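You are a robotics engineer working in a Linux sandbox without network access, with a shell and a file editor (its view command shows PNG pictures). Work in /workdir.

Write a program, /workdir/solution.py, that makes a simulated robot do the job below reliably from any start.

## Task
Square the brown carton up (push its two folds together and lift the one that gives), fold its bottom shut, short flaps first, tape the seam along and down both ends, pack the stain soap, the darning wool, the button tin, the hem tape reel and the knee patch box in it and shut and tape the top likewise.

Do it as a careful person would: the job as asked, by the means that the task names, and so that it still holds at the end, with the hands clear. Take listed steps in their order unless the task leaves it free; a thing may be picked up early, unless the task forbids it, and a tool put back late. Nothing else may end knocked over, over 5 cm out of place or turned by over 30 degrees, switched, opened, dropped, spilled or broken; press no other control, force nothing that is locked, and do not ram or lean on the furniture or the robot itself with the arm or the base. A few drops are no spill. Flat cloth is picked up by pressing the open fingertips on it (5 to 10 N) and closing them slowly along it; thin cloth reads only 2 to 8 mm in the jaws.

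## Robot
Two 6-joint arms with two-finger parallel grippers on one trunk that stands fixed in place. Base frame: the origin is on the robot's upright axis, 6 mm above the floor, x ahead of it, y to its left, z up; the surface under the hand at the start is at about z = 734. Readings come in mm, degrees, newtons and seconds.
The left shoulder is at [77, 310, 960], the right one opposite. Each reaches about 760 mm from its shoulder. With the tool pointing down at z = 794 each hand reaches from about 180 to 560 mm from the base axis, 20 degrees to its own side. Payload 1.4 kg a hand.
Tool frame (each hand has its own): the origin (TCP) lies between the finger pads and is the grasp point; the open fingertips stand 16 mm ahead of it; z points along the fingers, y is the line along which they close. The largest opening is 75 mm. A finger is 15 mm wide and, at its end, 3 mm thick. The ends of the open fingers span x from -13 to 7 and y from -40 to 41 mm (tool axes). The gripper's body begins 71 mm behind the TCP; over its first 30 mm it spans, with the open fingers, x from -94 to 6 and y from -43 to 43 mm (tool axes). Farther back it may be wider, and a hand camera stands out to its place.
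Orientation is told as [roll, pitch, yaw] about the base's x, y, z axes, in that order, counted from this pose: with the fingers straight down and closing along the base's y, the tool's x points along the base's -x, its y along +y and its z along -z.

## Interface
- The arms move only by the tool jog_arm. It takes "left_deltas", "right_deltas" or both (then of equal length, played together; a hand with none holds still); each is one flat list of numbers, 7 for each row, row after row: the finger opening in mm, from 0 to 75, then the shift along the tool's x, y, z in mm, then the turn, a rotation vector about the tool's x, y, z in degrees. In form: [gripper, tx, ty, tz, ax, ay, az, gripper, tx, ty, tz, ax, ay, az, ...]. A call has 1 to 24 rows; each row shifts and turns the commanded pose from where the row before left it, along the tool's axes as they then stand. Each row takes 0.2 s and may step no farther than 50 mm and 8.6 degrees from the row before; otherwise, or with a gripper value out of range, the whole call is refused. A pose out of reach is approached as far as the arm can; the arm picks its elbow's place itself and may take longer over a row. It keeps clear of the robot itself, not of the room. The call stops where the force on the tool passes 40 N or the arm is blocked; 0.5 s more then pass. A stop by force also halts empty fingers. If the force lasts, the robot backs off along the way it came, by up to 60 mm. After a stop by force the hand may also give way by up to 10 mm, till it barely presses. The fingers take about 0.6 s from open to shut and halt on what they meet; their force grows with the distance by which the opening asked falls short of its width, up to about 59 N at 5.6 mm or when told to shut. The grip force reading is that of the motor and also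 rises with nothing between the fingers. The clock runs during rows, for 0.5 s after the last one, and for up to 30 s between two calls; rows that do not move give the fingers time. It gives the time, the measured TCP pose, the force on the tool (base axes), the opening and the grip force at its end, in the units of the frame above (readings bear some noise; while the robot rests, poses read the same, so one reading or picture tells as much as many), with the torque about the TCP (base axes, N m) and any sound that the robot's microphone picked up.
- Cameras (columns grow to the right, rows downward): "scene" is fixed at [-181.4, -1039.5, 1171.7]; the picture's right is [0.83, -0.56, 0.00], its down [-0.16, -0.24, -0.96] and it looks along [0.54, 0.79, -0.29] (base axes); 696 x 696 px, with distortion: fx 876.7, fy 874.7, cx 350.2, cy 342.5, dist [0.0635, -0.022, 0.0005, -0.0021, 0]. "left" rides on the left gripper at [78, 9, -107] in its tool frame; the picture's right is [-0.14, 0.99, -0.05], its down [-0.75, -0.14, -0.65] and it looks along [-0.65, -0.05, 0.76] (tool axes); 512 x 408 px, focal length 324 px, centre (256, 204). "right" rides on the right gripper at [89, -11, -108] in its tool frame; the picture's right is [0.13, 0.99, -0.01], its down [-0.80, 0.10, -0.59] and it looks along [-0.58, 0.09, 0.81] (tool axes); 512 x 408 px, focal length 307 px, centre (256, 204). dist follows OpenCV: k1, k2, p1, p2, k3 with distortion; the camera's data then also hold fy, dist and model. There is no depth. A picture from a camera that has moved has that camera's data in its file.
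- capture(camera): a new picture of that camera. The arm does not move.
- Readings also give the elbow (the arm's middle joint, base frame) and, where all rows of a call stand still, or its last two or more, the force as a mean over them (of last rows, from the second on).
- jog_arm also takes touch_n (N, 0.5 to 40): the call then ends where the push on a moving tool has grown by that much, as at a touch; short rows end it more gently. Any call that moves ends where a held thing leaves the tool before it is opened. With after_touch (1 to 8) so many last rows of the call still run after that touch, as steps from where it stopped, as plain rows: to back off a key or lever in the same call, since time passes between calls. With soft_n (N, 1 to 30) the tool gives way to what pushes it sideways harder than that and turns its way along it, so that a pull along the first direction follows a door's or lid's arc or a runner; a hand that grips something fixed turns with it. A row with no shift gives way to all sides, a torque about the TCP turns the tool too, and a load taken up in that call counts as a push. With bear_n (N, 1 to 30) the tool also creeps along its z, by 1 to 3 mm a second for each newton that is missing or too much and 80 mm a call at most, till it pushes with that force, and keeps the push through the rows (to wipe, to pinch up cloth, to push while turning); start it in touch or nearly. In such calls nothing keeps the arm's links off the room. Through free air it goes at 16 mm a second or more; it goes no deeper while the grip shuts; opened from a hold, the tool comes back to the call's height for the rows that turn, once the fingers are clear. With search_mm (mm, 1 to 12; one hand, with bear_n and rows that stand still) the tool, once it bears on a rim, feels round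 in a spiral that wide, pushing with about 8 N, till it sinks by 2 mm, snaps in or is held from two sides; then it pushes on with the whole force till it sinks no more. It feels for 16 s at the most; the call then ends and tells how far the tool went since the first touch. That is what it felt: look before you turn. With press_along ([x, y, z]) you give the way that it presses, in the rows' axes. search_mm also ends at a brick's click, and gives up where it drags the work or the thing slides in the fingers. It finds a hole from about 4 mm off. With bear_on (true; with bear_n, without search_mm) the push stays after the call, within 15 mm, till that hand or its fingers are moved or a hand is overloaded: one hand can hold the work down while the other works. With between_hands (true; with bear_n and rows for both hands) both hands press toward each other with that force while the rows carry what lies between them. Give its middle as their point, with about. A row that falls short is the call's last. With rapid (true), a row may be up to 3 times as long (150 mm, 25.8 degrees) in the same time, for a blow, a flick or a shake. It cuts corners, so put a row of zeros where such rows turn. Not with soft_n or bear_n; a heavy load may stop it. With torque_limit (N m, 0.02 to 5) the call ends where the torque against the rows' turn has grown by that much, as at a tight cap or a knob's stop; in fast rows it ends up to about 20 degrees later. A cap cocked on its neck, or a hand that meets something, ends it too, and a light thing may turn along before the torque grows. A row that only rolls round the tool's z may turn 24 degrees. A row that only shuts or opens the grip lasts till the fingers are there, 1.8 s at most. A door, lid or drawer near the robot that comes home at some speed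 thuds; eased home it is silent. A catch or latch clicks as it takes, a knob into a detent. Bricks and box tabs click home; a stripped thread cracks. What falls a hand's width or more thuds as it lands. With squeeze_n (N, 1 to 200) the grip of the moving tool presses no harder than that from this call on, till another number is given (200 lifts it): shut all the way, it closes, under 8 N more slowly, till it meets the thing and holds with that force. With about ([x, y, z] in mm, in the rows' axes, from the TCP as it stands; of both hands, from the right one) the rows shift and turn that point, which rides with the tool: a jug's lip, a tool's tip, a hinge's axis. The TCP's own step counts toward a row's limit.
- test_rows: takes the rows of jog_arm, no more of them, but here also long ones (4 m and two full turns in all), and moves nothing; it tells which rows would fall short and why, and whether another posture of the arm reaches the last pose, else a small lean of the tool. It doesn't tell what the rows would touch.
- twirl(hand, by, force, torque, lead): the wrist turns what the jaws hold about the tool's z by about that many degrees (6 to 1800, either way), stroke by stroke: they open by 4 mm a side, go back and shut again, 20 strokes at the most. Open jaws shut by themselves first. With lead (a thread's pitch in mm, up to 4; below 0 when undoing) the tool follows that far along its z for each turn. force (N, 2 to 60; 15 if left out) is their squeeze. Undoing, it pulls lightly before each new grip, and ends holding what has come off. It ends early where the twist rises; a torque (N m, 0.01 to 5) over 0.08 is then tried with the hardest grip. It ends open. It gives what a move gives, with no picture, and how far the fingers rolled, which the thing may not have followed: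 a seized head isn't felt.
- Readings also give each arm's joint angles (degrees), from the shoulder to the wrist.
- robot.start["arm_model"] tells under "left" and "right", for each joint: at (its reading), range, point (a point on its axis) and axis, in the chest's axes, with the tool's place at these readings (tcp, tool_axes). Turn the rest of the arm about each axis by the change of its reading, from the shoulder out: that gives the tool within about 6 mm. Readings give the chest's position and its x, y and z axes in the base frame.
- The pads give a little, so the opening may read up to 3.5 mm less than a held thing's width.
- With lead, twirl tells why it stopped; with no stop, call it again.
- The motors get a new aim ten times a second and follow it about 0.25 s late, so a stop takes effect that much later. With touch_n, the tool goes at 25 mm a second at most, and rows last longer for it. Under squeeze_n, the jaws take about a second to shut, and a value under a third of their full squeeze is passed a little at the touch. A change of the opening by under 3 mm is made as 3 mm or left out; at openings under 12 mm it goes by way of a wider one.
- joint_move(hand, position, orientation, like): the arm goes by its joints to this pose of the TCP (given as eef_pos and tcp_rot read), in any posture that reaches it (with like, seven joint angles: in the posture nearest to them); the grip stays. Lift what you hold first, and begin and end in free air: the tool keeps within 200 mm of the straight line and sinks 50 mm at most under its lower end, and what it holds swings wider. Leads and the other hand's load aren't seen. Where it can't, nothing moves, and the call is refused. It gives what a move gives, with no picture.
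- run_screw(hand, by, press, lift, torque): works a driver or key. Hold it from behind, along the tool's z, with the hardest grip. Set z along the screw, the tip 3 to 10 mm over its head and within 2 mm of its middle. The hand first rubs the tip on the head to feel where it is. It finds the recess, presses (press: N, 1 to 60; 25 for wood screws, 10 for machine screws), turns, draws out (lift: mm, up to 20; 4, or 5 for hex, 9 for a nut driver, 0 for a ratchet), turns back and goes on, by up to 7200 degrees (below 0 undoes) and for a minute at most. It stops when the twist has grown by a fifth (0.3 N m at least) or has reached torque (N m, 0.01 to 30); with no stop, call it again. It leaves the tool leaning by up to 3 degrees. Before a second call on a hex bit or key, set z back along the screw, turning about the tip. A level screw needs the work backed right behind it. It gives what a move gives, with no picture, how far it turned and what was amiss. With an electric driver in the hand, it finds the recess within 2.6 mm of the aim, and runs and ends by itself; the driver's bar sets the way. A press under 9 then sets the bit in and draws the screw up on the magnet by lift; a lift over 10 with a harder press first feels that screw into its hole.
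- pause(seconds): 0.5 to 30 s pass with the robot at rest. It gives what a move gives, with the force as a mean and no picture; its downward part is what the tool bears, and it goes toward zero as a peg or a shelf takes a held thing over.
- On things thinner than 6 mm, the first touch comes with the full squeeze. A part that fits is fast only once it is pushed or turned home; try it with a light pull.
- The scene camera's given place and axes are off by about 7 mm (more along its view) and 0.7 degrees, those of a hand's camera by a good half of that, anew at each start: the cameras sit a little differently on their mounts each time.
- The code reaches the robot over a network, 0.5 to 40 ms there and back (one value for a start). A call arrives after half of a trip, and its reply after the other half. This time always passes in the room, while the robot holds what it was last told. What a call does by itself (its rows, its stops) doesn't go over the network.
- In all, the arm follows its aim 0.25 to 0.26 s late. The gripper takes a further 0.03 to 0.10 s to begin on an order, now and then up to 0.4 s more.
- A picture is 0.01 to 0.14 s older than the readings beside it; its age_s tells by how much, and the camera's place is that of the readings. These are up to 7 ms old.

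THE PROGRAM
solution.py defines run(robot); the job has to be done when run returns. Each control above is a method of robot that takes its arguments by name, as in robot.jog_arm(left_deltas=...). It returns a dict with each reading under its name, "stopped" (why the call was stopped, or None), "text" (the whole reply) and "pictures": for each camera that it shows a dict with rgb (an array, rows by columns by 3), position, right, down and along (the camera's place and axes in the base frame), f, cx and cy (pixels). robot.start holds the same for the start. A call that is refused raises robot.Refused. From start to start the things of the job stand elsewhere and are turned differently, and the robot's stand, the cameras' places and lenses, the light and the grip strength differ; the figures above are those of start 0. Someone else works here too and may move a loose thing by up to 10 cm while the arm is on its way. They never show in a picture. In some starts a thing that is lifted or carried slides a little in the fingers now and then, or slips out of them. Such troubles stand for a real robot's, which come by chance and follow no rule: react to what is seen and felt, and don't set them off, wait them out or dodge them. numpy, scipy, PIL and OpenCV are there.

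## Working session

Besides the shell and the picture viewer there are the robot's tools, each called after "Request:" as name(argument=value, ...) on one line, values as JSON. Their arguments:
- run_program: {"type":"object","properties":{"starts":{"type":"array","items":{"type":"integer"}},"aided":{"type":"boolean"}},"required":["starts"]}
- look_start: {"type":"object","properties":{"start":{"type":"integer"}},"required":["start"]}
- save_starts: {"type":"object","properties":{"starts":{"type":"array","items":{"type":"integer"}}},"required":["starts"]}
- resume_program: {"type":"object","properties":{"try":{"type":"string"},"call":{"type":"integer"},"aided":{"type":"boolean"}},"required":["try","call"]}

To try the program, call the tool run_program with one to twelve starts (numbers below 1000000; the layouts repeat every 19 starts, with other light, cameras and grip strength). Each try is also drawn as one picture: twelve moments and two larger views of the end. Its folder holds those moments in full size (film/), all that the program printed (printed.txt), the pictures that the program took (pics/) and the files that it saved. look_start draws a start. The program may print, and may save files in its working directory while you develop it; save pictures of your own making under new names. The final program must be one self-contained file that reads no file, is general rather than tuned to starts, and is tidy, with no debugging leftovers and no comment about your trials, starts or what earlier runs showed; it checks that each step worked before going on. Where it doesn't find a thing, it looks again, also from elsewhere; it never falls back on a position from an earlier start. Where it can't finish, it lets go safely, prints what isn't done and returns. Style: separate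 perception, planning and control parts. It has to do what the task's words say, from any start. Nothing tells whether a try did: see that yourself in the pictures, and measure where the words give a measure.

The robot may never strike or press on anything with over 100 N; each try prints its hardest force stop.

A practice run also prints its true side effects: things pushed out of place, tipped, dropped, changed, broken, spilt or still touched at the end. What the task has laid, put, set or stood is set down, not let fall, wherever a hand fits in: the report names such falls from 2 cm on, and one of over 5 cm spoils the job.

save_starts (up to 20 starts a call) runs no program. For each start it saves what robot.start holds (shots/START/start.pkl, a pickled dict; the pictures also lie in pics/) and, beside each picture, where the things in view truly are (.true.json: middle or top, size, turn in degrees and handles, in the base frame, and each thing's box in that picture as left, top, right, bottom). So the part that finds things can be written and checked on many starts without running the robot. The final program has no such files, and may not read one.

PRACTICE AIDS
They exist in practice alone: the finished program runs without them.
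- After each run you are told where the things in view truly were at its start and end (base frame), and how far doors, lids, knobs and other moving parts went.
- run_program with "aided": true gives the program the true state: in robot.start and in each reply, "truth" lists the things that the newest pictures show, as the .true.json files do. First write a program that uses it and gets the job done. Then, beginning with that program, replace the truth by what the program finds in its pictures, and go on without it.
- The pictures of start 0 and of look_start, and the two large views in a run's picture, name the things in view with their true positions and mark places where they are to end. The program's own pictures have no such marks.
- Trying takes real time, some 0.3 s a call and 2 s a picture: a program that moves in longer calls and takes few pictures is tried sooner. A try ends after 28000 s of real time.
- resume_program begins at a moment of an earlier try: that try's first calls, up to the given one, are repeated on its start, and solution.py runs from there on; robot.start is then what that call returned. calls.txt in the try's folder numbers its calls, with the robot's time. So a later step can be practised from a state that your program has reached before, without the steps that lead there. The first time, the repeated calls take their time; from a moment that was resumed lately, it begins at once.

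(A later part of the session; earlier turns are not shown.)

```bash
cd /workdir; cat src/70_control.py src/75_bench.py
```

```text
# ============================================================== control: arms

def told_pose(picture):
    return frame(picture['position'], picture['along'], picture['right'])


class Arm:
    """One soft arm: its calibration, where it is meant to be and what was last commanded."""

    def __init__(self, hand, reading):
        self.hand = hand
        SHOULDER[hand], ZERO[hand] = MOUNTED[hand], np.zeros(6)
        self.sag = np.zeros(6)          # lag of the joints that is left over in free air
        self.opening = 75.0
        self.push = np.zeros(3)         # force that the tool is to exert at its working point
        self.point = TIP
        self.held = None                # the thing that it carries, in the tool frame
        self.weight = 0.0
        self.pinching = False
        self.note(reading)
        self.restart(self.read_pose)
        self.told_mount = self.mount = inv(self.read_pose) @ told_pose(reading['pictures'][hand])

    def note(self, reading):
        side = 1 if self.hand == 'right' else -1
        q = reading[f'{self.hand}_joint angles']
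        self.read = vec(side * q[0], q[1], q[3] - 90, q[4], side * (90 - q[5]), side * q[6])
        roll, pitch, yaw = reading[f'{self.hand}_tcp_rot']
        self.read_pose = (shift(reading[f'{self.hand}_eef_pos']) @ turn('z', yaw) @ turn('y', pitch)
                          @ turn('x', roll) @ turn('y', 180))
        self.gap = reading[f'{self.hand}_opening']
        self.told = dict(position=place(self.read_pose).tolist(), orientation=[roll, pitch, yaw], like=list(q))

    @property
    def lag(self):
        return told_joints(self.hand, self.command) - self.read

    @property
    def joints(self):
        return true_joints(self.hand, self.read, self.lag)

    @property
    def pose(self):
        return forward(self.hand, self.joints)

    @property
    def force(self):
        """Force exerted at the working point, from the joints' lag."""
        poses = chain(self.hand, self.read)
        doubt = FRICTION + DRAG * np.abs(gravity(poses))
        per_newton = levers(poses, apply(poses[6], self.point)) / (STIFFNESS * doubt)[:, None]
        return np.linalg.lstsq(per_newton, (self.lag - self.slack - self.sag) / doubt, rcond=None)[0]

    @property
    def emptied(self):
        """Whether the fingers have shut where the held thing was."""
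        return self.held is not None and self.gap < self.held.width - 8

    @property
    def load(self):
        """The held thing in the base frame."""
        return self.held.moved(self.pose @ self.held.pose)

    @property
    def tip(self):
        return apply(self.pose, self.point)

    @property
    def miss(self):
        """What the working point lacks of its aim."""
        return apply(self.aim, self.point) - self.tip

    def spring(self, way):
        """The force that moves the working point this way against the arm's softness."""
        lever = levers(chain(self.hand, self.joints), self.tip)
        return np.linalg.solve(lever.T @ (lever * np.radians(1000) / STIFFNESS[:, None]), way)

    def balls(self, opening):
        own = hand_balls(self.hand, opening)
        return own if self.held is None else np.r_[own, self.held.balls()]

    def correct(self, errors):
        q = inverse(self.hand, self.aim)
        SHOULDER[self.hand], ZERO[self.hand] = MOUNTED[self.hand] + shoulder_error(errors), errors[:6]
        self.aim, self.mount = forward(self.hand, q), remount(self.mount, errors)

    def learn_sag(self):
        if self.held is None and not self.push.any():
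            self.sag = self.sag + .1 * np.clip(self.lag - self.slack - self.sag, -.5, .5)

    def row(self, aim, opening, push):
        """The row that brings the tool to aim, leading it by friction, load and the wanted push."""
        q = inverse(self.hand, aim)
        poses = chain(self.hand, q)
        torque = levers(poses, apply(aim, self.point)) @ push
        if self.held is not None:
            torque += levers(poses, place(aim @ self.held.pose)) @ Z * self.weight
        friction = FRICTION + DRAG * np.abs(gravity(poses) - torque)
        self.slack = np.clip(self.slack + 3 * (q - inverse(self.hand, self.aim)), -friction, friction)
        lead = self.slack + self.sag + torque / STIFFNESS
        motors = 2 * q - true_joints(self.hand, q, lead) + lead
        command = told_tool(self.hand, np.clip(motors, LOWEST + .5, HIGHEST - .5))
        step = inv(self.command) @ command
        step = between(np.eye(4), step, 1 / max(1, norm(place(step)) / 49, norm(rotvec_of(step)) / 8.4))
        self.aim, self.opening, self.push, self.command = aim, opening, push, self.command @ step
        return [float(x) for x in (opening, *place(step), *rotvec_of(step))]

    def restart_aim(self):
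        """Take the place where the tool is for its aim."""
        self.aim, self.push = self.pose, at_most(self.force, 10)

    def restart(self, command):
        self.command, self.slack, self.push = command, np.zeros(6), np.zeros(3)
        self.aim = self.pose


Move = namedtuple('Move', 'poses opening push', defaults=(None, None, None))


class Motion:
    """Plays tool paths on the robot."""

    def __init__(self, robot):
        self.robot = robot
        self.arms = {hand: Arm(hand, robot.start) for hand in HANDS}
        self.heard = ''
        for hand in HANDS:
            self.restart(hand)

    def restart(self, hand):
        """Rows count from a command that cannot be read, so set it to the pose in which the arm stands."""
        arm = self.arms[hand]
        command = arm.read_pose
        with suppress(self.robot.Refused):
            self.note(self.robot.joint_move(hand=hand, **arm.told))
        arm.restart(command)

    def note(self, reply):
        self.heard += reply['text'].partition('heard')[2]
        for arm in self.arms.values():
            arm.note(reply)

    def wait(self, seconds):
        self.note(self.robot.pause(seconds=seconds))

    def play(self, moves, pace=10, rows=1, rest=0, **options):
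        """Lead each hand through its Move's poses, pace mm a row, in at least so many rows a stretch."""
        tracks = {}
        stretches = max(1 if m.poses is None else len(np.reshape(m.poses, (-1, 4, 4))) for m in moves.values())
        for hand, move in moves.items():
            arm = self.arms[hand]
            now = (arm.aim, arm.opening, arm.push)
            tracks[hand] = [np.concatenate([[old], np.broadcast_to(old if new is None else new, (stretches, *np.shape(old)))])
                            for old, new in zip(now, move)]
        steps = []
        for k in range(stretches):
            changes = [inv(poses[k]) @ poses[k + 1] for poses, _, _ in tracks.values()]
            count = int(np.ceil(max(rows, *(max(norm(place(c)) / pace, norm(rotvec_of(c)) / min(pace / 3, 5.5))
                                            for c in changes))))
            for s in np.arange(1, count + 1) / count:
                steps.append({hand: (between(poses[k], poses[k + 1], s), (1 - s) * gaps[k] + s * gaps[k + 1],
                                     (1 - s) * pushes[k] + s * pushes[k + 1])
                              for hand, (poses, gaps, pushes) in tracks.items()})
        for hand in moves:
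            if joint_room(inverse(hand, np.array([step[hand][0] for step in steps]))).min() < -2:
                raise Trouble(f'the {hand} arm cannot reach')
        steps += steps[-1:] * rest
        for first in range(0, len(steps), 24):
            self.send({hand: [x for step in steps[first:first + 24] for x in self.arms[hand].row(*step[hand])]
                       for hand in moves}, options)

    def send(self, rows, options):
        try:
            reply = self.robot.jog_arm(**options, **{f'{hand}_deltas': rows[hand] for hand in rows})
            self.note(reply)
            hindrance = reply['stopped'] or 'out of reach' * ('out of reach' in reply['text'])
        except self.robot.Refused as refusal:
            hindrance = refusal
        if hindrance:
            for hand in rows:
                self.restart(hand)
            raise Trouble(f'a move was cut short ({hindrance})')
        if any(arm.emptied for arm in self.arms.values()):
            raise Trouble('a thing slipped out of the fingers')

    def other_arm(self, hand):
        other = self.arms[OTHER[hand]]
        return arm_balls(other.hand, other.joints, other.balls(other.gap))

    def view(self, hand):
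        arm = self.arms[hand]
        picture = self.robot.capture(camera=hand)['pictures'][hand]
        q = true_joints(hand, told_joints(hand, told_pose(picture) @ inv(arm.told_mount)), arm.lag)
        return View(hand, np.uint8(picture['rgb']), picture['f'], vec(picture['cx'], picture['cy']) - .5,
                    q, arm.mount, arm.gap, forward(hand, q) @ arm.mount, self.other_arm(hand))

    def travel(self, space, goal, opening=None):
        """Go through free air to a tool pose."""
        hand = space.hand
        pace = 20 if self.arms[hand].held else 32
        corners = free_path(space, inverse(hand, self.arms[hand].aim), inverse(hand, goal))
        way = []
        for a, b in zip(corners, corners[1:]):
            fine = forward(hand, np.linspace(a, b, 11))
            changes = inv(fine[:-1]) @ fine[1:]
            count = int(10.5 * max(norm(place(changes)).max(), 6 * norm(rotvec_of(changes)).max()) / pace) + 4
            speed = np.minimum(np.minimum(np.arange(count), np.arange(count)[::-1]) + 1, 4)
            way += [a + s * (b - a) for s in np.cumsum(speed) / speed.sum()]
        self.play({hand: Move(forward(hand, np.array(way)), opening)}, pace=40, rest=1)
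        self.arms[hand].learn_sag()
# ============================================================== control: getting about and looking

VANTAGES = ({'left': (115, 40, 500), 'right': (-135, 48, 420)}, {'left': (140, 55, 420), 'right': (-175, 55, 420)},
            {'left': (90, 35, 420), 'right': (-100, 45, 420)})


class Moved(Trouble):
    """A thing is no longer where a move was planned for."""


class Bench(Motion):
    """Moves the arms round what is known of the scene, and looks to keep that knowledge fresh."""

    def __init__(self, robot):
        super().__init__(robot)
        self.left, self.right = self.arms.values()
        self.scene = None
        self.at_work = ()
        self.wary = True

    def space(self, hand, opening=None):
        arm = self.arms[hand]
        if self.scene is None:
            return replace(unseen_space(hand), other=self.other_arm(hand))
        blocks = self.scene.blocks(arm.held and arm.held.name) + self.scene.carton.blocks()
        return Space(hand, arm.balls(arm.gap if opening is None else opening), self.scene.floor, blocks,
                     self.other_arm(hand))

    def make_room(self, hand, poses, margin):
        """Park the other arm if it is idle and in the way of these poses."""
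        other = self.arms[OTHER[hand]]
        space, q = replace(self.space(hand), floor=0, blocks=[]), inverse(hand, poses)
        in_the_way = np.any(space.clearance(q) < np.minimum(replace(space, other=None).clearance(q), margin))
        if in_the_way and other.hand not in self.at_work and not other.push.any():
            self.park(other.hand)

    def move(self, hand, poses=None, opening=None, push=None, **timing):
        if poses is not None:
            self.make_room(hand, poses, 18)
        self.play({hand: Move(poses, opening, push)}, **timing)

    def go(self, hand, goal, opening=None):
        self.make_room(hand, goal, 25)
        self.travel(self.space(hand, opening), goal, opening)

    def park(self, hand):
        self.travel(self.space(hand), forward(hand, PARKED[hand]))

    def back_off(self):
        """Stop pushing, let go of the carton and draw the hands out of whatever they are in."""
        self.at_work = HANDS
        for hand, arm in self.arms.items():
            arm.point = TIP
            if arm.emptied:
                self.scene.things[arm.held.name] = self.scene.resting(arm.load)
                arm.held, arm.weight = None, 0
            if norm(arm.miss) > 12:
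                arm.restart_aim()
            with suppress(Trouble):
                if arm.pinching or arm.push.any():
                    self.move(hand, opening=30 if arm.pinching else None, push=0 * Z, rows=4)
                arm.pinching = False
                if self.space(hand).clearance(arm.joints) < 10:
                    direction = Z if arm.held else unit(.3 * Z - axis(arm.aim, 'z'))
                    self.move(hand, way_out(self.space(hand), arm.aim, direction, (20, 20, 20))[1:], pace=14)
        self.at_work = ()

    def survey(self):
        """Look at the table from many postures, to calibrate the arms and to find everything."""
        views = []
        for seed in range(3):
            for hand, arm in self.arms.items():
                self.park(OTHER[hand])
                for pose in survey_postures(self.space(hand), arm.mount, arm.joints, 14, seed):
                    self.go(hand, pose, 75)
                    views.append(self.view(hand))
            errors = calibrate(views)
            self.scene = errors and find_scene([view.corrected(errors[view.hand]) for view in views])
            if self.scene:
                for hand, arm in self.arms.items():
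                    arm.correct(errors[hand])
                return
        raise Trouble('the things of the job were not found')

    def look(self, hand, target, azimuth, elevation, distance):
        """A picture of the target; a hand that is well placed for it stays where it is."""
        arm = self.arms[hand]
        space = replace(self.space(hand, 75), other=None)
        pose = plan_look(space, arm.mount, target, azimuth, elevation, distance, arm.aim)
        if pose is not arm.aim:
            self.go(hand, pose, None if arm.held else 75)
        return self.view(hand)

    def watch(self):
        """Come clear of the carton and find it anew with both cameras."""
        guesses = self.scene.doubts or [self.scene.carton]
        target, views = place(guesses[0].pose), []
        self.back_off()
        for vantage in VANTAGES:
            views += [self.look(hand, target, *vantage[hand]) for hand in HANDS]
            found = find_carton(views, self.scene, guesses)
            if found:
                self.scene.carton, self.scene.doubts = found, []
                return found
        raise Trouble('the carton was not found')

    def locate(self, name):
        """Find a thing anew; a camera goes from place to place till it shows it."""
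        thing, views = self.scene.things[name], []
        hand = 'left' if thing.pose[1, 3] > -100 else 'right'
        bearing = atan2(*(SHOULDER[hand] - place(thing.pose))[1::-1])
        for turned, elevation, distance in ((0, 65, 300), (40, 55, 380), (-40, 55, 380)):
            views.append(self.look(hand, place(thing.pose), bearing + turned, elevation, distance))
            found = find_thing(views, self.scene, thing)
            if found:
                self.scene.things[name] = found
                return found
        raise Trouble(f'the {name} was not found')

    def glance(self, body, *hands):
        """See that a body is still there; a glance that a full look has just proved wrong is not heeded again."""
        wary, self.wary = self.wary, True
        carried = [block for arm in self.arms.values() if arm.held for block in arm.load.blocks()]
        if wary and not still_there([self.view(hand) for hand in hands], self.scene, body, carried):
            self.wary = apart(body, self.watch() if body.name == CARTON else self.locate(body.name)) > 9
            raise Moved(f'the {body.name} may have moved')

    def check_grip(self, arm):
        """See whether what a hand holds has slid in its fingers."""
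        seen = find_held([self.view(arm.hand)], arm.load)
        if seen:
            arm.held = seen.moved(inv(arm.pose) @ seen.pose)

    def approach(self, expected, **goals):
        """Bring hands to poses and openings beside the carton, and see that it is still there."""
        for hand, (pose, opening) in goals.items():
            self.go(hand, pose, opening)
            self.at_work += (hand,)
        self.glance(self.scene.carton, *HANDS)
        self.scene.doubts = [expected, self.scene.carton]

    def pinch(self, hand):
        self.arms[hand].pinching = True
        self.move(hand, opening=0, rows=4, rest=2, squeeze_n=200)
        if not 1 < self.arms[hand].gap < 12:
            raise Trouble('the fingers missed the flap')

    def unpinch(self, hand, opening):
        self.move(hand, opening=opening, rows=2, rest=1)
        self.arms[hand].pinching = False

    def pursue(self, act, *details):
        """Begin a move anew as long as what it is aimed at turns out to have moved."""
        for _ in range(4):
            with suppress(Moved):
                return act(self, *details)
        raise Trouble('things keep moving')

    def attempt(self, act, *details):
        """Try a move on the carton and look at what came of it."""
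        try:
            self.pursue(act, *details)
        except Trouble as trouble:
            print(f'Setback: {trouble}.')
        self.watch()

    def until(self, done, act, *details, tries=3):
        """Repeat a move till the carton is seen to be as wanted."""
        for _ in range(tries):
            if not done(self.scene.carton):
                self.attempt(act, *details)
        if not done(self.scene.carton):
            raise Trouble(f"could not {act.__name__.replace('_', ' ')}")
```

```bash
cd /workdir; cat src/80_carton.py src/82_things.py src/90_job.py
```

```text
# ============================================================== control: working the carton

def fading(push, *shares):
    return push * vec(*shares)[:, None]


def pin_the_lower_layer(bench, ledge):
    """From the table, bring the left fingertips up to the upper layer's edge and down on the strip under it."""
    left, table = bench.left, bench.left.tip[2]
    low = table - bench.scene.carton.left_fold[2, 3]
    for height in (low + 7, low + 5, low + 3):
        bench.move('left', ledge(vec(-135, -129), height), push=0 * Z, rows=2, rest=1)
        bench.move('left', ledge(-116, height + .7 * np.clip(left.miss[2], -5, 5)), rows=4)
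        bench.move('left', ledge(-116, low + 3), push=-4 * Z, rows=4)
        if left.tip[2] < table + 7:
            bench.move('left', push=-13 * Z, rows=5)
            return
        bench.move('left', ledge(vec(-120, -135), low + 15), push=0 * Z, rows=2)
    raise Trouble('the lower layer was not caught')


def lift_the_fold(bench):
    """Pin the lower layer, push the right fold toward the left one and lift it, so that the carton stays ajar."""
    scene, left, right = bench.scene, bench.left, bench.right
    ledge, ramp, fold = plan_ledge(scene), plan_lift(scene), scene.carton.left_fold
    across = axis(fold, 'x')
    bench.approach(scene.carton.lying(fold, 15), right=(ramp(0, 16, 30), WIDE_FORK), left=(ledge(-136, 25), 0))
    left.point, right.point = LEDGE_CORNER, OUTER_TIP
    bench.play({'left': Move(ledge(-136, 0), push=-2 * Z), 'right': Move(ramp(0, 16, -2), push=-2 * Z)}, pace=6, rest=1)
    right_low = right.tip[2] - fold[2, 3] - 1.5
    pin_the_lower_layer(bench, ledge)
    pinned = left.tip[2]
    bench.move('right', ramp(0, -3, right_low), push=-across - Z, pace=6)
    bench.play({'left': Move(push=3 * across - 13 * Z), 'right': Move(ramp(0, -6, right_low), push=-5.5 * across - Z)},
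               rows=4)
    lift = 0
    for corner in (3, 8, 14, 21, 29, 38, 47):
        inward = np.interp(corner, (30, 58), (5.5, 4.5)) * across
        lift = np.clip(lift + .3 * right.miss[2] + (corner < 15), -2, 4)
        bench.play({'left': Move(push=.6 * inward - 13 * Z),
                    'right': Move(ramp(corner, -6, right_low), push=lift * Z - inward)}, pace=6, rows=3)
        if norm(right.miss) > 28 or left.tip[2] > pinned + 6:
            break
    bench.wait(3)
    bench.move('right', ramp(corner * vec(.83, .66, .5, .35), -6), push=fading(right.push, .6, .3, 0, 0), pace=6)
    bench.move('left', push=-2 * Z, rows=3)
    bench.move('right', ramp(.35 * corner, 16, 6))
    bench.move('left', ledge(vec(-132, -138), vec(9, 30)), push=0 * Z)


def push_the_folds_together(bench):
    """Open the carton well past square, so that it springs back to square."""
    scene, left, right = bench.scene, bench.left, bench.right
    on_left, on_right, fold, squared = plan_squaring(scene)
    ajar = scene.carton.corner
    bench.approach(squared, right=(on_right(ajar, 15, 30), FORK), left=(on_left(ajar, 15, 30), 0))
    right.point = INNER_TIP

    def push(corner, left_push, right_push, out=0):
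        bench.play({'left': Move(on_left(corner, out), push=left_push),
                    'right': Move(on_right(corner, out), push=right_push)}, pace=6, rows=3)

    across = axis(fold(ajar), 'x')
    push(ajar, -2 * Z, -.5 * Z, 15)
    push(ajar, 2 * across - 2 * Z, -2 * across - .7 * Z)
    left_bias = right_bias = 0 * Z
    for corner in (ajar + 6, ajar + 13, *np.arange(108, ajar + 19, -11.5)[::-1]):
        slope = WIDTH * sin(corner) / (LENGTH - 15 + WIDTH * cos(corner))
        turning = min((corner - ajar) / 4, np.interp(corner, (25, 100), (2.6, 4.2)))
        squeeze, across = turning / (sin(corner) - slope * cos(corner)), axis(fold(corner), 'x')
        push(corner, (squeeze * (1 - .3 * slope) - right_bias @ across) * across - 2 * Z + left_bias,
             right_bias - squeeze * (across + slope * Z))
        if max(norm(left.miss), norm(right.miss)) > 40:
            raise Trouble('the folds did not give')
        left_bias = left_bias + .5 * left.spring(left.miss) * (1 - Z)
        right_bias = right_bias + .5 * right.spring(right.miss)

    def onward(corner):
        return Z * cos(corner) - across * sin(corner)

    def bearing_down(corner, turning):
        return (Z + .2 * across) * np.clip(turning / ((Z + .2 * across) @ onward(corner)), -12, 0)

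    turning = right.push @ onward(corner)
    push(corner, 0 * Z, bearing_down(corner, turning))
    scene.carton = scene.carton.lying(fold(corner), corner)
    bench.move('left', way_out(bench.space('left'), left.aim, -axis(left.aim, 'z'), (30, 30)))
    bench.park('left')
    for corner in (116, 124, 132, 138):
        bench.move('right', on_right(corner), push=bearing_down(corner, max(turning, 2)), pace=6, rows=3)
        turning += .1 * right.miss @ onward(corner)
    bench.move('right', on_right(np.linspace(125, 75, 6)), push=fading(right.push, .85, .7, .5, .2, 0, 0), pace=6)
    bench.move('right', on_right(75, 10, 30))


def open_the_carton(bench):
    act = lift_the_fold if bench.scene.carton.corner < 12 else push_the_folds_together
    act(bench)


def stand_the_carton_up(bench):
    way_in, poses, stood = plan_standing(bench.scene)
    bench.approach(stood, right=(way_in[0], 60))
    bench.move('right', np.r_[way_in[1:], poses[:1]], rest=1)
    bench.pinch('right')
    bench.move('right', poses[1:], rows=3)
    bench.unpinch('right', 40)
    bench.scene.carton = stood
    bench.move('right', way_out(bench.space('right'), poses[-1], Z, (25, 30)), pace=8)


def slide_the_carton(bench, x, y, yaw):
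    way_in, poses, slid = plan_slide(bench.scene, x, y, yaw)
    bench.approach(slid, right=(way_in[0], 40))
    bench.move('right', way_in[1], pace=8)
    bench.pinch('right')
    bench.move('right', poses[1:], pace=12, rest=2)
    bench.unpinch('right', 40)
    bench.move('right', poses[-1] @ inv(way_in[1]) @ way_in[0])


def fold_a_short_flap(bench, k):
    """Bend it in a pinch, then press it on, always downward, so that the carton does not slide."""
    carton, right = bench.scene.carton, bench.right
    tool, first = plan_fold(bench.scene, k), min(carton.upper[k], PINCHED_TO)

    def down(angle):
        outward = np.interp(angle, (20, 48, 57, 90, 130), (0, .33, .22, 0, -.25))
        return -Z - outward[..., None] * axis(carton.wall(k), 'y')

    bench.approach(replace(carton.folded([k], 82), corner=90), right=(tool(first, 30), 40))
    bench.move('right', tool(first), pace=8)
    bench.pinch('right')
    angles = np.linspace(first, PINCHED_TO, 6)[1:]
    bench.move('right', tool(angles), push=fading(down(angles), 3, 4, 5, 6, 7), pace=6, rest=1)
    angles = np.linspace(PINCHED_TO + 1, PRESSED_TO, 13)
    bench.move('right', tool(angles[0]), fold_gap(angles[0]), rest=2)
    right.pinching = False
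    for angle in angles[1:]:
        bench.move('right', tool(angle), fold_gap(angle), np.clip(.7 - right.force[2], 5, 11) * down(angle),
                   pace=12, rows=2)
        if norm(right.miss) > 24:
            break
    bench.wait(8)
    back = tool(angle - vec(15, 30, 45), turned_as=angle)
    bench.move('right', np.r_[back, shift(20 * Z) @ back[-1:]], push=fading(right.push, .55, .2, 0, 0), pace=6)


def crease_a_short_flap(bench, k):
    """Squeeze it toward its wall, so that it stays down and lets the long flaps pass."""
    carton, tool = bench.scene.carton, plan_tuck(bench.scene, k)
    angles = np.linspace(carton.upper[k], 135, 4)
    bench.approach(carton.folded([k], 90), right=(tool(angles[0], 25), 75))
    bench.move('right', tool(angles), tuck_gap(angles), fading(-Z, 0, 2, 3, 3.5), pace=6, rest=1)
    if norm(bench.right.miss) < 20:
        bench.move('right', opening=tuck_gap(TUCKED_TO), push=-2.5 * Z, rows=4, squeeze_n=14)
        bench.wait(5)
        bench.move('right', opening=tuck_gap(135), rows=2)
    angles = vec(115, 95, 85)
    bench.move('right', tool(angles, vec(0, 0, 30)), tuck_gap(angles), fading(-Z, 1, 0, 0), pace=8)


def break_a_long_crease(bench, k):
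    """Bend a long flap in a pinch; unbroken, its crease is so stiff that a push would shift the carton."""
    carton, tool = bench.scene.carton, plan_breaking(bench.scene, k)
    angles = np.linspace(carton.upper[k], BROKEN_AT, 6)
    down = -Z - np.outer(np.interp(angles[1:], (20, BROKEN_AT), (0, .2)), axis(carton.wall(k), 'y'))
    bench.approach(carton.folded([k], BROKEN_REST), right=(tool(angles[0], 40), 40))
    bench.move('right', tool(angles[0]), pace=8)
    bench.pinch('right')
    bench.move('right', tool(angles[1:]), push=fading(down, 5, 7, 8, 8, 8), pace=6, rest=10)
    bench.move('right', tool(np.linspace(BROKEN_AT, BROKEN_REST, 4)[1:]), push=fading(-Z, 5, 2, 0), pace=6)
    bench.unpinch('right', 30)
    bench.move('right', tool(BROKEN_REST, 40))


def fold_the_long_flaps(bench):
    """Push both in at once, so that the pushes balance."""
    carton = bench.scene.carton
    flaps = side_flaps(carton)
    tools = {hand: plan_long_flap(bench.scene, hand) for hand in reversed(HANDS)}
    first = {hand: carton.upper[k] for hand, k in flaps.items()}

    def bending(hand, angle):
        return -np.interp(angle - first[hand], (0, 26), (0, 6)) * axis(carton.flap(flaps[hand], angle), 'y')

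    bench.approach(carton.folded(LONG, 48), **{hand: (tool(first[hand], 25), 0) for hand, tool in tools.items()})
    bench.play({hand: Move(tool(first[hand])) for hand, tool in tools.items()}, pace=6)
    reached = dict(first)
    for share in np.linspace(.1, 1, 10):
        moves = {}
        for hand, arm in bench.arms.items():
            angle = first[hand] + share * (88 - first[hand])
            push = arm.push + .7 * arm.spring(arm.miss) + bending(hand, angle) - bending(hand, reached[hand])
            moves[hand], reached[hand] = Move(tools[hand](angle), push=at_most(push, 13)), angle
        bench.play(moves, pace=4, rows=2)
        if max(norm(arm.miss) for arm in bench.arms.values()) > 35:
            raise Trouble('the long flaps jam')
    bench.wait(6)
    bench.play({hand: Move(tool(vec(70, 55, 45, 40), vec(0, 0, 0, 20)), push=fading(bench.arms[hand].push, .5, 0, 0, 0))
                for hand, tool in tools.items()}, pace=6)


def turn_the_carton_over(bench):
    """Lift it between the fingertips of both hands and roll them till its closed end is down."""
    course, tools, upturned = plan_turning_over(bench.scene)
    bias = {hand: 0 * Z for hand in HANDS}

    def hold(k, squeeze, lift=0, off=0, **timing):
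        across = axis(course[k], 'y')
        bench.play({hand: Move(tools[hand](k, off), push=lift * Z - side * squeeze * across + bias[hand])
                    for hand, side in zip(HANDS, (1, -1))}, **timing)
        for hand, arm in bench.arms.items():
            back = arm.spring(arm.miss - across * (arm.miss @ across))
            bias[hand] = at_most(.7 * bias[hand] + .3 * (back - across * (back @ across)), squeeze / 4 + .01)

    bench.approach(upturned, **{hand: (tools[hand](0, 25), 0) for hand in reversed(HANDS)})
    hold(0, 1, pace=6)
    hold(0, 7.5, rows=5)
    for k in range(1, len(course) - 1):
        hold(k, 7.5, .5, pace=7)
    hold(-1, 7, -1, pace=6)
    hold(-1, 3, -2, rows=5)
    hold(-1, 0, rows=4)
    hold(-1, 0, off=25, pace=6)
# ============================================================== control: taking and laying down

def take(bench, thing, pick):
    arm = bench.arms[pick.hand]
    bench.go(arm.hand, pick.way[-1], wide_opening(thing))
    bench.glance(thing, arm.hand)
    bench.move(arm.hand, pick.way[-2::-1], pace=8, rest=1)
    bench.move(arm.hand, push=at_most(arm.spring(arm.miss), 3), rows=2)
    if norm(arm.miss) > 10:
        raise Trouble(f'the fingers did not get round the {thing.name}')
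    bench.move(arm.hand, opening=0, push=0 * Z, rows=4, rest=4, squeeze_n=thing.squeeze)
    if abs(arm.gap - thing.width) > 7:
        bench.move(arm.hand, opening=wide_opening(thing), rows=3)
        raise Trouble(f'the fingers missed the {thing.name}')
    arm.held = thing.moved(shift(place(inv(arm.pose) @ arm.aim) * (1 - Y)) @ inv(pick.grip))
    for share in (.5, 1):
        arm.weight = share * thing.weight
        bench.move(arm.hand, between(*pick.way[:2], share / 4), rows=2)
    bench.move(arm.hand, pick.way[1:])


def lay_down(bench, arm, way, opening):
    """Follow the way backward till the held thing bears on what lies under it, let go and come out again."""
    bench.go(arm.hand, way[-1])
    bench.move(arm.hand, way[-2:0:-1], pace=8)
    steady = at_most(arm.spring(arm.miss * (1 - Z)), 2) * (1 - Z)
    bench.move(arm.hand, way[0], push=steady, pace=5)
    arm.weight = 0
    bench.move(arm.hand, push=steady - 3.5 * Z, rows=3, rest=1)
    if norm(arm.miss) > 15:
        arm.weight = arm.held.weight
        bench.move(arm.hand, way[1:], push=0 * Z)
        raise Trouble(f'the {arm.held.name} met something on its way down')
    bench.scene.things[arm.held.name] = arm.held.moved(level(arm.load.pose))
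    bench.move(arm.hand, shift(-arm.miss * Z) @ way[0], push=steady, rows=2)
    arm.held = None
    bench.move(arm.hand, opening=opening, rows=1, rest=4)
    bench.move(arm.hand, way[1:], push=0 * Z, pace=8)


def put_back(bench, arm):
    """Lay what a hand holds where it was taken from."""
    for _ in range(3):
        if arm.held:
            try:
                bench.check_grip(arm)
                thing = bench.scene.things[arm.held.name]
                way = plan_way_up(bench.scene, arm.hand, thing, thing.pose @ inv(arm.held.pose))
                lay_down(bench, arm, way, wide_opening(thing))
            except Trouble as trouble:
                print(f'Setback: {trouble}.')
                bench.back_off()


# ============================================================== control: taping

def roll_along(bench, lid, course, bias):
    """Lead the gun's roller along a course; the bias makes up for what drags it off its way."""
    right, axes = bench.right, lid[:3, :3]
    for roll in course:
        outward = Z if roll.up > 5 else X * np.sign(roll.along)
        drawing = 0 if roll.draw is None else 2.3 * vec(cos(roll.draw), 0, sin(roll.draw))
        bench.move('right', gun_at(lid, roll) @ inv(right.held.pose), push=axes @ (drawing - roll.press * outward) + bias,
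                   pace=5, rows=2)
        miss = axes.T @ right.miss
        if roll.press:
            miss -= outward * (miss @ outward)
        bias = at_most(.85 * bias + .6 * right.spring(axes @ miss), 3)
    return bias


def hold_the_long_flaps(bench):
    carton = bench.scene.carton
    tool, opening = plan_straddle(bench.scene)
    angles = np.linspace(min(carton.upper[1], carton.upper[3]), 90, 6)
    shut = carton.folded(range(4), 90)
    bench.approach(shut, left=(tool(angles[0], 25), min(opening(angles[0]) + 15, 75)))
    bench.move('left', tool(angles[0]), pace=6)
    bench.move('left', tool(angles[1:]), opening(angles[1:]), fading(-Z, 3, 6, 9, 12, 14), pace=4, rows=3)
    bench.move('left', push=-19 * Z, rows=3)
    if bench.left.miss[2] < -18:
        raise Trouble('the long flaps do not lie flat')
    bench.scene.carton, bench.scene.doubts = shut, []


def draw_the_tape(bench):
    """Up the far end, along the seam and down the near end, while the left hand holds the flaps."""
    scene, left, right = bench.scene, bench.left, bench.right
    lid = scene.carton.lid
    bench.go('right', gun_at(lid, READY) @ inv(right.held.pose))
    bench.check_grip(right)
    right.point = apply(right.held.pose, ROLLER)
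    bias = roll_along(bench, lid, UP_FAR_END + ONTO_LID, 0 * Z)
    bench.move('left', shift(20 * Z) @ left.aim, push=0 * Z, rows=4)
    bench.move('left', shift(25 * Z) @ beside_seam(lid), 0)
    bench.move('left', beside_seam(lid), pace=5)
    bench.move('left', push=-19 * Z, rows=4)
    bias = roll_along(bench, lid, ALONG_SEAM + DOWN_NEAR_END, bias)
    for roll in CUTTING:
        bias = roll_along(bench, lid, [roll], bias)
        if 'snap' in bench.heard:
            break
    roll_along(bench, lid, [roll._replace(along=142, press=0, draw=None), *AWAY], 0 * Z)
    bench.move('left', shift(40 * Z) @ left.aim, push=0 * Z)


def take_the_gun(bench):
    gun = bench.scene.things[GUN]
    way = plan_way_up(bench.scene, 'right', gun, gun.pose @ GUN_GRIP)
    take(bench, gun, Pick('right', way, GUN_GRIP))


def tape_the_seam(bench):
    """Hold the flaps down, take the gun, tape, and lay the gun back at its place."""
    hold_the_long_flaps(bench)
    try:
        bench.locate(GUN)
        bench.pursue(take_the_gun)
        draw_the_tape(bench)
    finally:
        bench.back_off()
        put_back(bench, bench.right)


# ============================================================== control: packing

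def pack(bench, name):
    """Put one of the goods in the carton; the left hand passes it on if the right one cannot reach it."""
    scene, left, right = bench.scene, bench.left, bench.right
    if not right.held:
        thing = bench.locate(name)
        if scene.holds(thing):
            return
        tilt = stowing_tilt(thing)
        pick = plan_pick(scene, 'right', thing, tilt)
        if pick is None:
            pick = plan_pick(scene, 'left', thing)
            if pick is None:
                raise Trouble(f'the {name} is out of reach')
            way = plan_handing_on(scene, thing, pick, tilt)
            take(bench, thing, pick)
            lay_down(bench, left, way, wide_opening(thing))
            return
        take(bench, thing, pick)
    bench.check_grip(right)
    way = plan_stowing(scene, right.held)
    bench.go('right', way[-1])
    bench.glance(scene.carton, 'right')
    lay_down(bench, right, way, right.held.width + 8)
    if not still_there([bench.view('right')], scene, scene.things[name]):
        bench.locate(name)
# ============================================================== the job

def square_up(bench):
    bench.until(lambda carton: carton.corner > 77, open_the_carton, tries=7)
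    bench.until(lambda carton: carton.pose[2, 2] > .9, stand_the_carton_up)


def bring_to(bench, x, y, yaw):
    def there(carton):
        return norm(place(carton.pose)[:2] - (x, y)) < 22 and abs(wrap(heading(carton.pose) - yaw, 180)) < 8
    bench.until(there, slide_the_carton, x, y, yaw)


def fold_shut(bench):
    scene = bench.scene
    for _ in range(3):
        for k in SHORT:
            bring_to(bench, *scene.sideways)
            bench.until(lambda carton, k=k: carton.upper[k] > 60, fold_a_short_flap, k)
        for k in reversed(SHORT):
            bring_to(bench, *scene.sideways)
            bench.attempt(crease_a_short_flap, k)
            bench.until(lambda carton, k=k: carton.upper[k] > 80, crease_a_short_flap, k)
        bench.until(lambda carton: taping_ease(scene, carton.lid[None])[0] > -1, slide_the_carton,
                    *plan_taping_place(scene), tries=4)
        for k in LONG:
            bench.until(lambda carton, k=k: carton.upper[k] > 17, break_a_long_crease, k)
        bench.attempt(fold_the_long_flaps)
        if min(scene.carton.upper) > 35:
            return
    raise Trouble('the long flaps do not fold')


def tape(bench):
    for _ in range(3):
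        bench.heard = ''
        bench.attempt(tape_the_seam)
        if bench.right.held:
            raise Trouble('the gun could not be laid down')
        if bench.scene.carton.shut and 'snap' in bench.heard:
            return
    raise Trouble('the tape does not hold')


def turn_over(bench):
    scene = bench.scene
    bench.until(lambda carton: carton.pose[2, 2] < -.9, turn_the_carton_over)
    scene.carton = scene.carton.other_end()


def pack_all(bench):
    scene = bench.scene
    bring_to(bench, *scene.sideways)
    for name in GOODS:
        for _ in range(6):
            try:
                pack(bench, name)
            except Trouble as trouble:
                print(f'Setback: {trouble}.')
                bench.back_off()
            if scene.holds(scene.things[name]):
                break
        else:
            raise Trouble(f'the {name} is not in the carton')
    bench.watch()


STEPS = (('find the things', Bench.survey), ('square the carton up', square_up),
         ('fold the bottom shut', fold_shut), ('tape the bottom', tape), ('turn the carton over', turn_over),
         ('pack the goods', pack_all), ('fold the top shut', fold_shut), ('tape the top', tape))


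def run(robot):
    bench = Bench(robot)
    for k, (_, step) in enumerate(STEPS):
        try:
            step(bench)
        except Trouble as trouble:
            print(f"Not done: {', '.join(what for what, _ in STEPS[k:])} ({trouble}).")
            bench.back_off()
            for arm in bench.arms.values():
                put_back(bench, arm)
            break
    else:
        print('The carton is packed and sealed.')
    for hand in HANDS:
        with suppress(Trouble):
            bench.park(hand)
```

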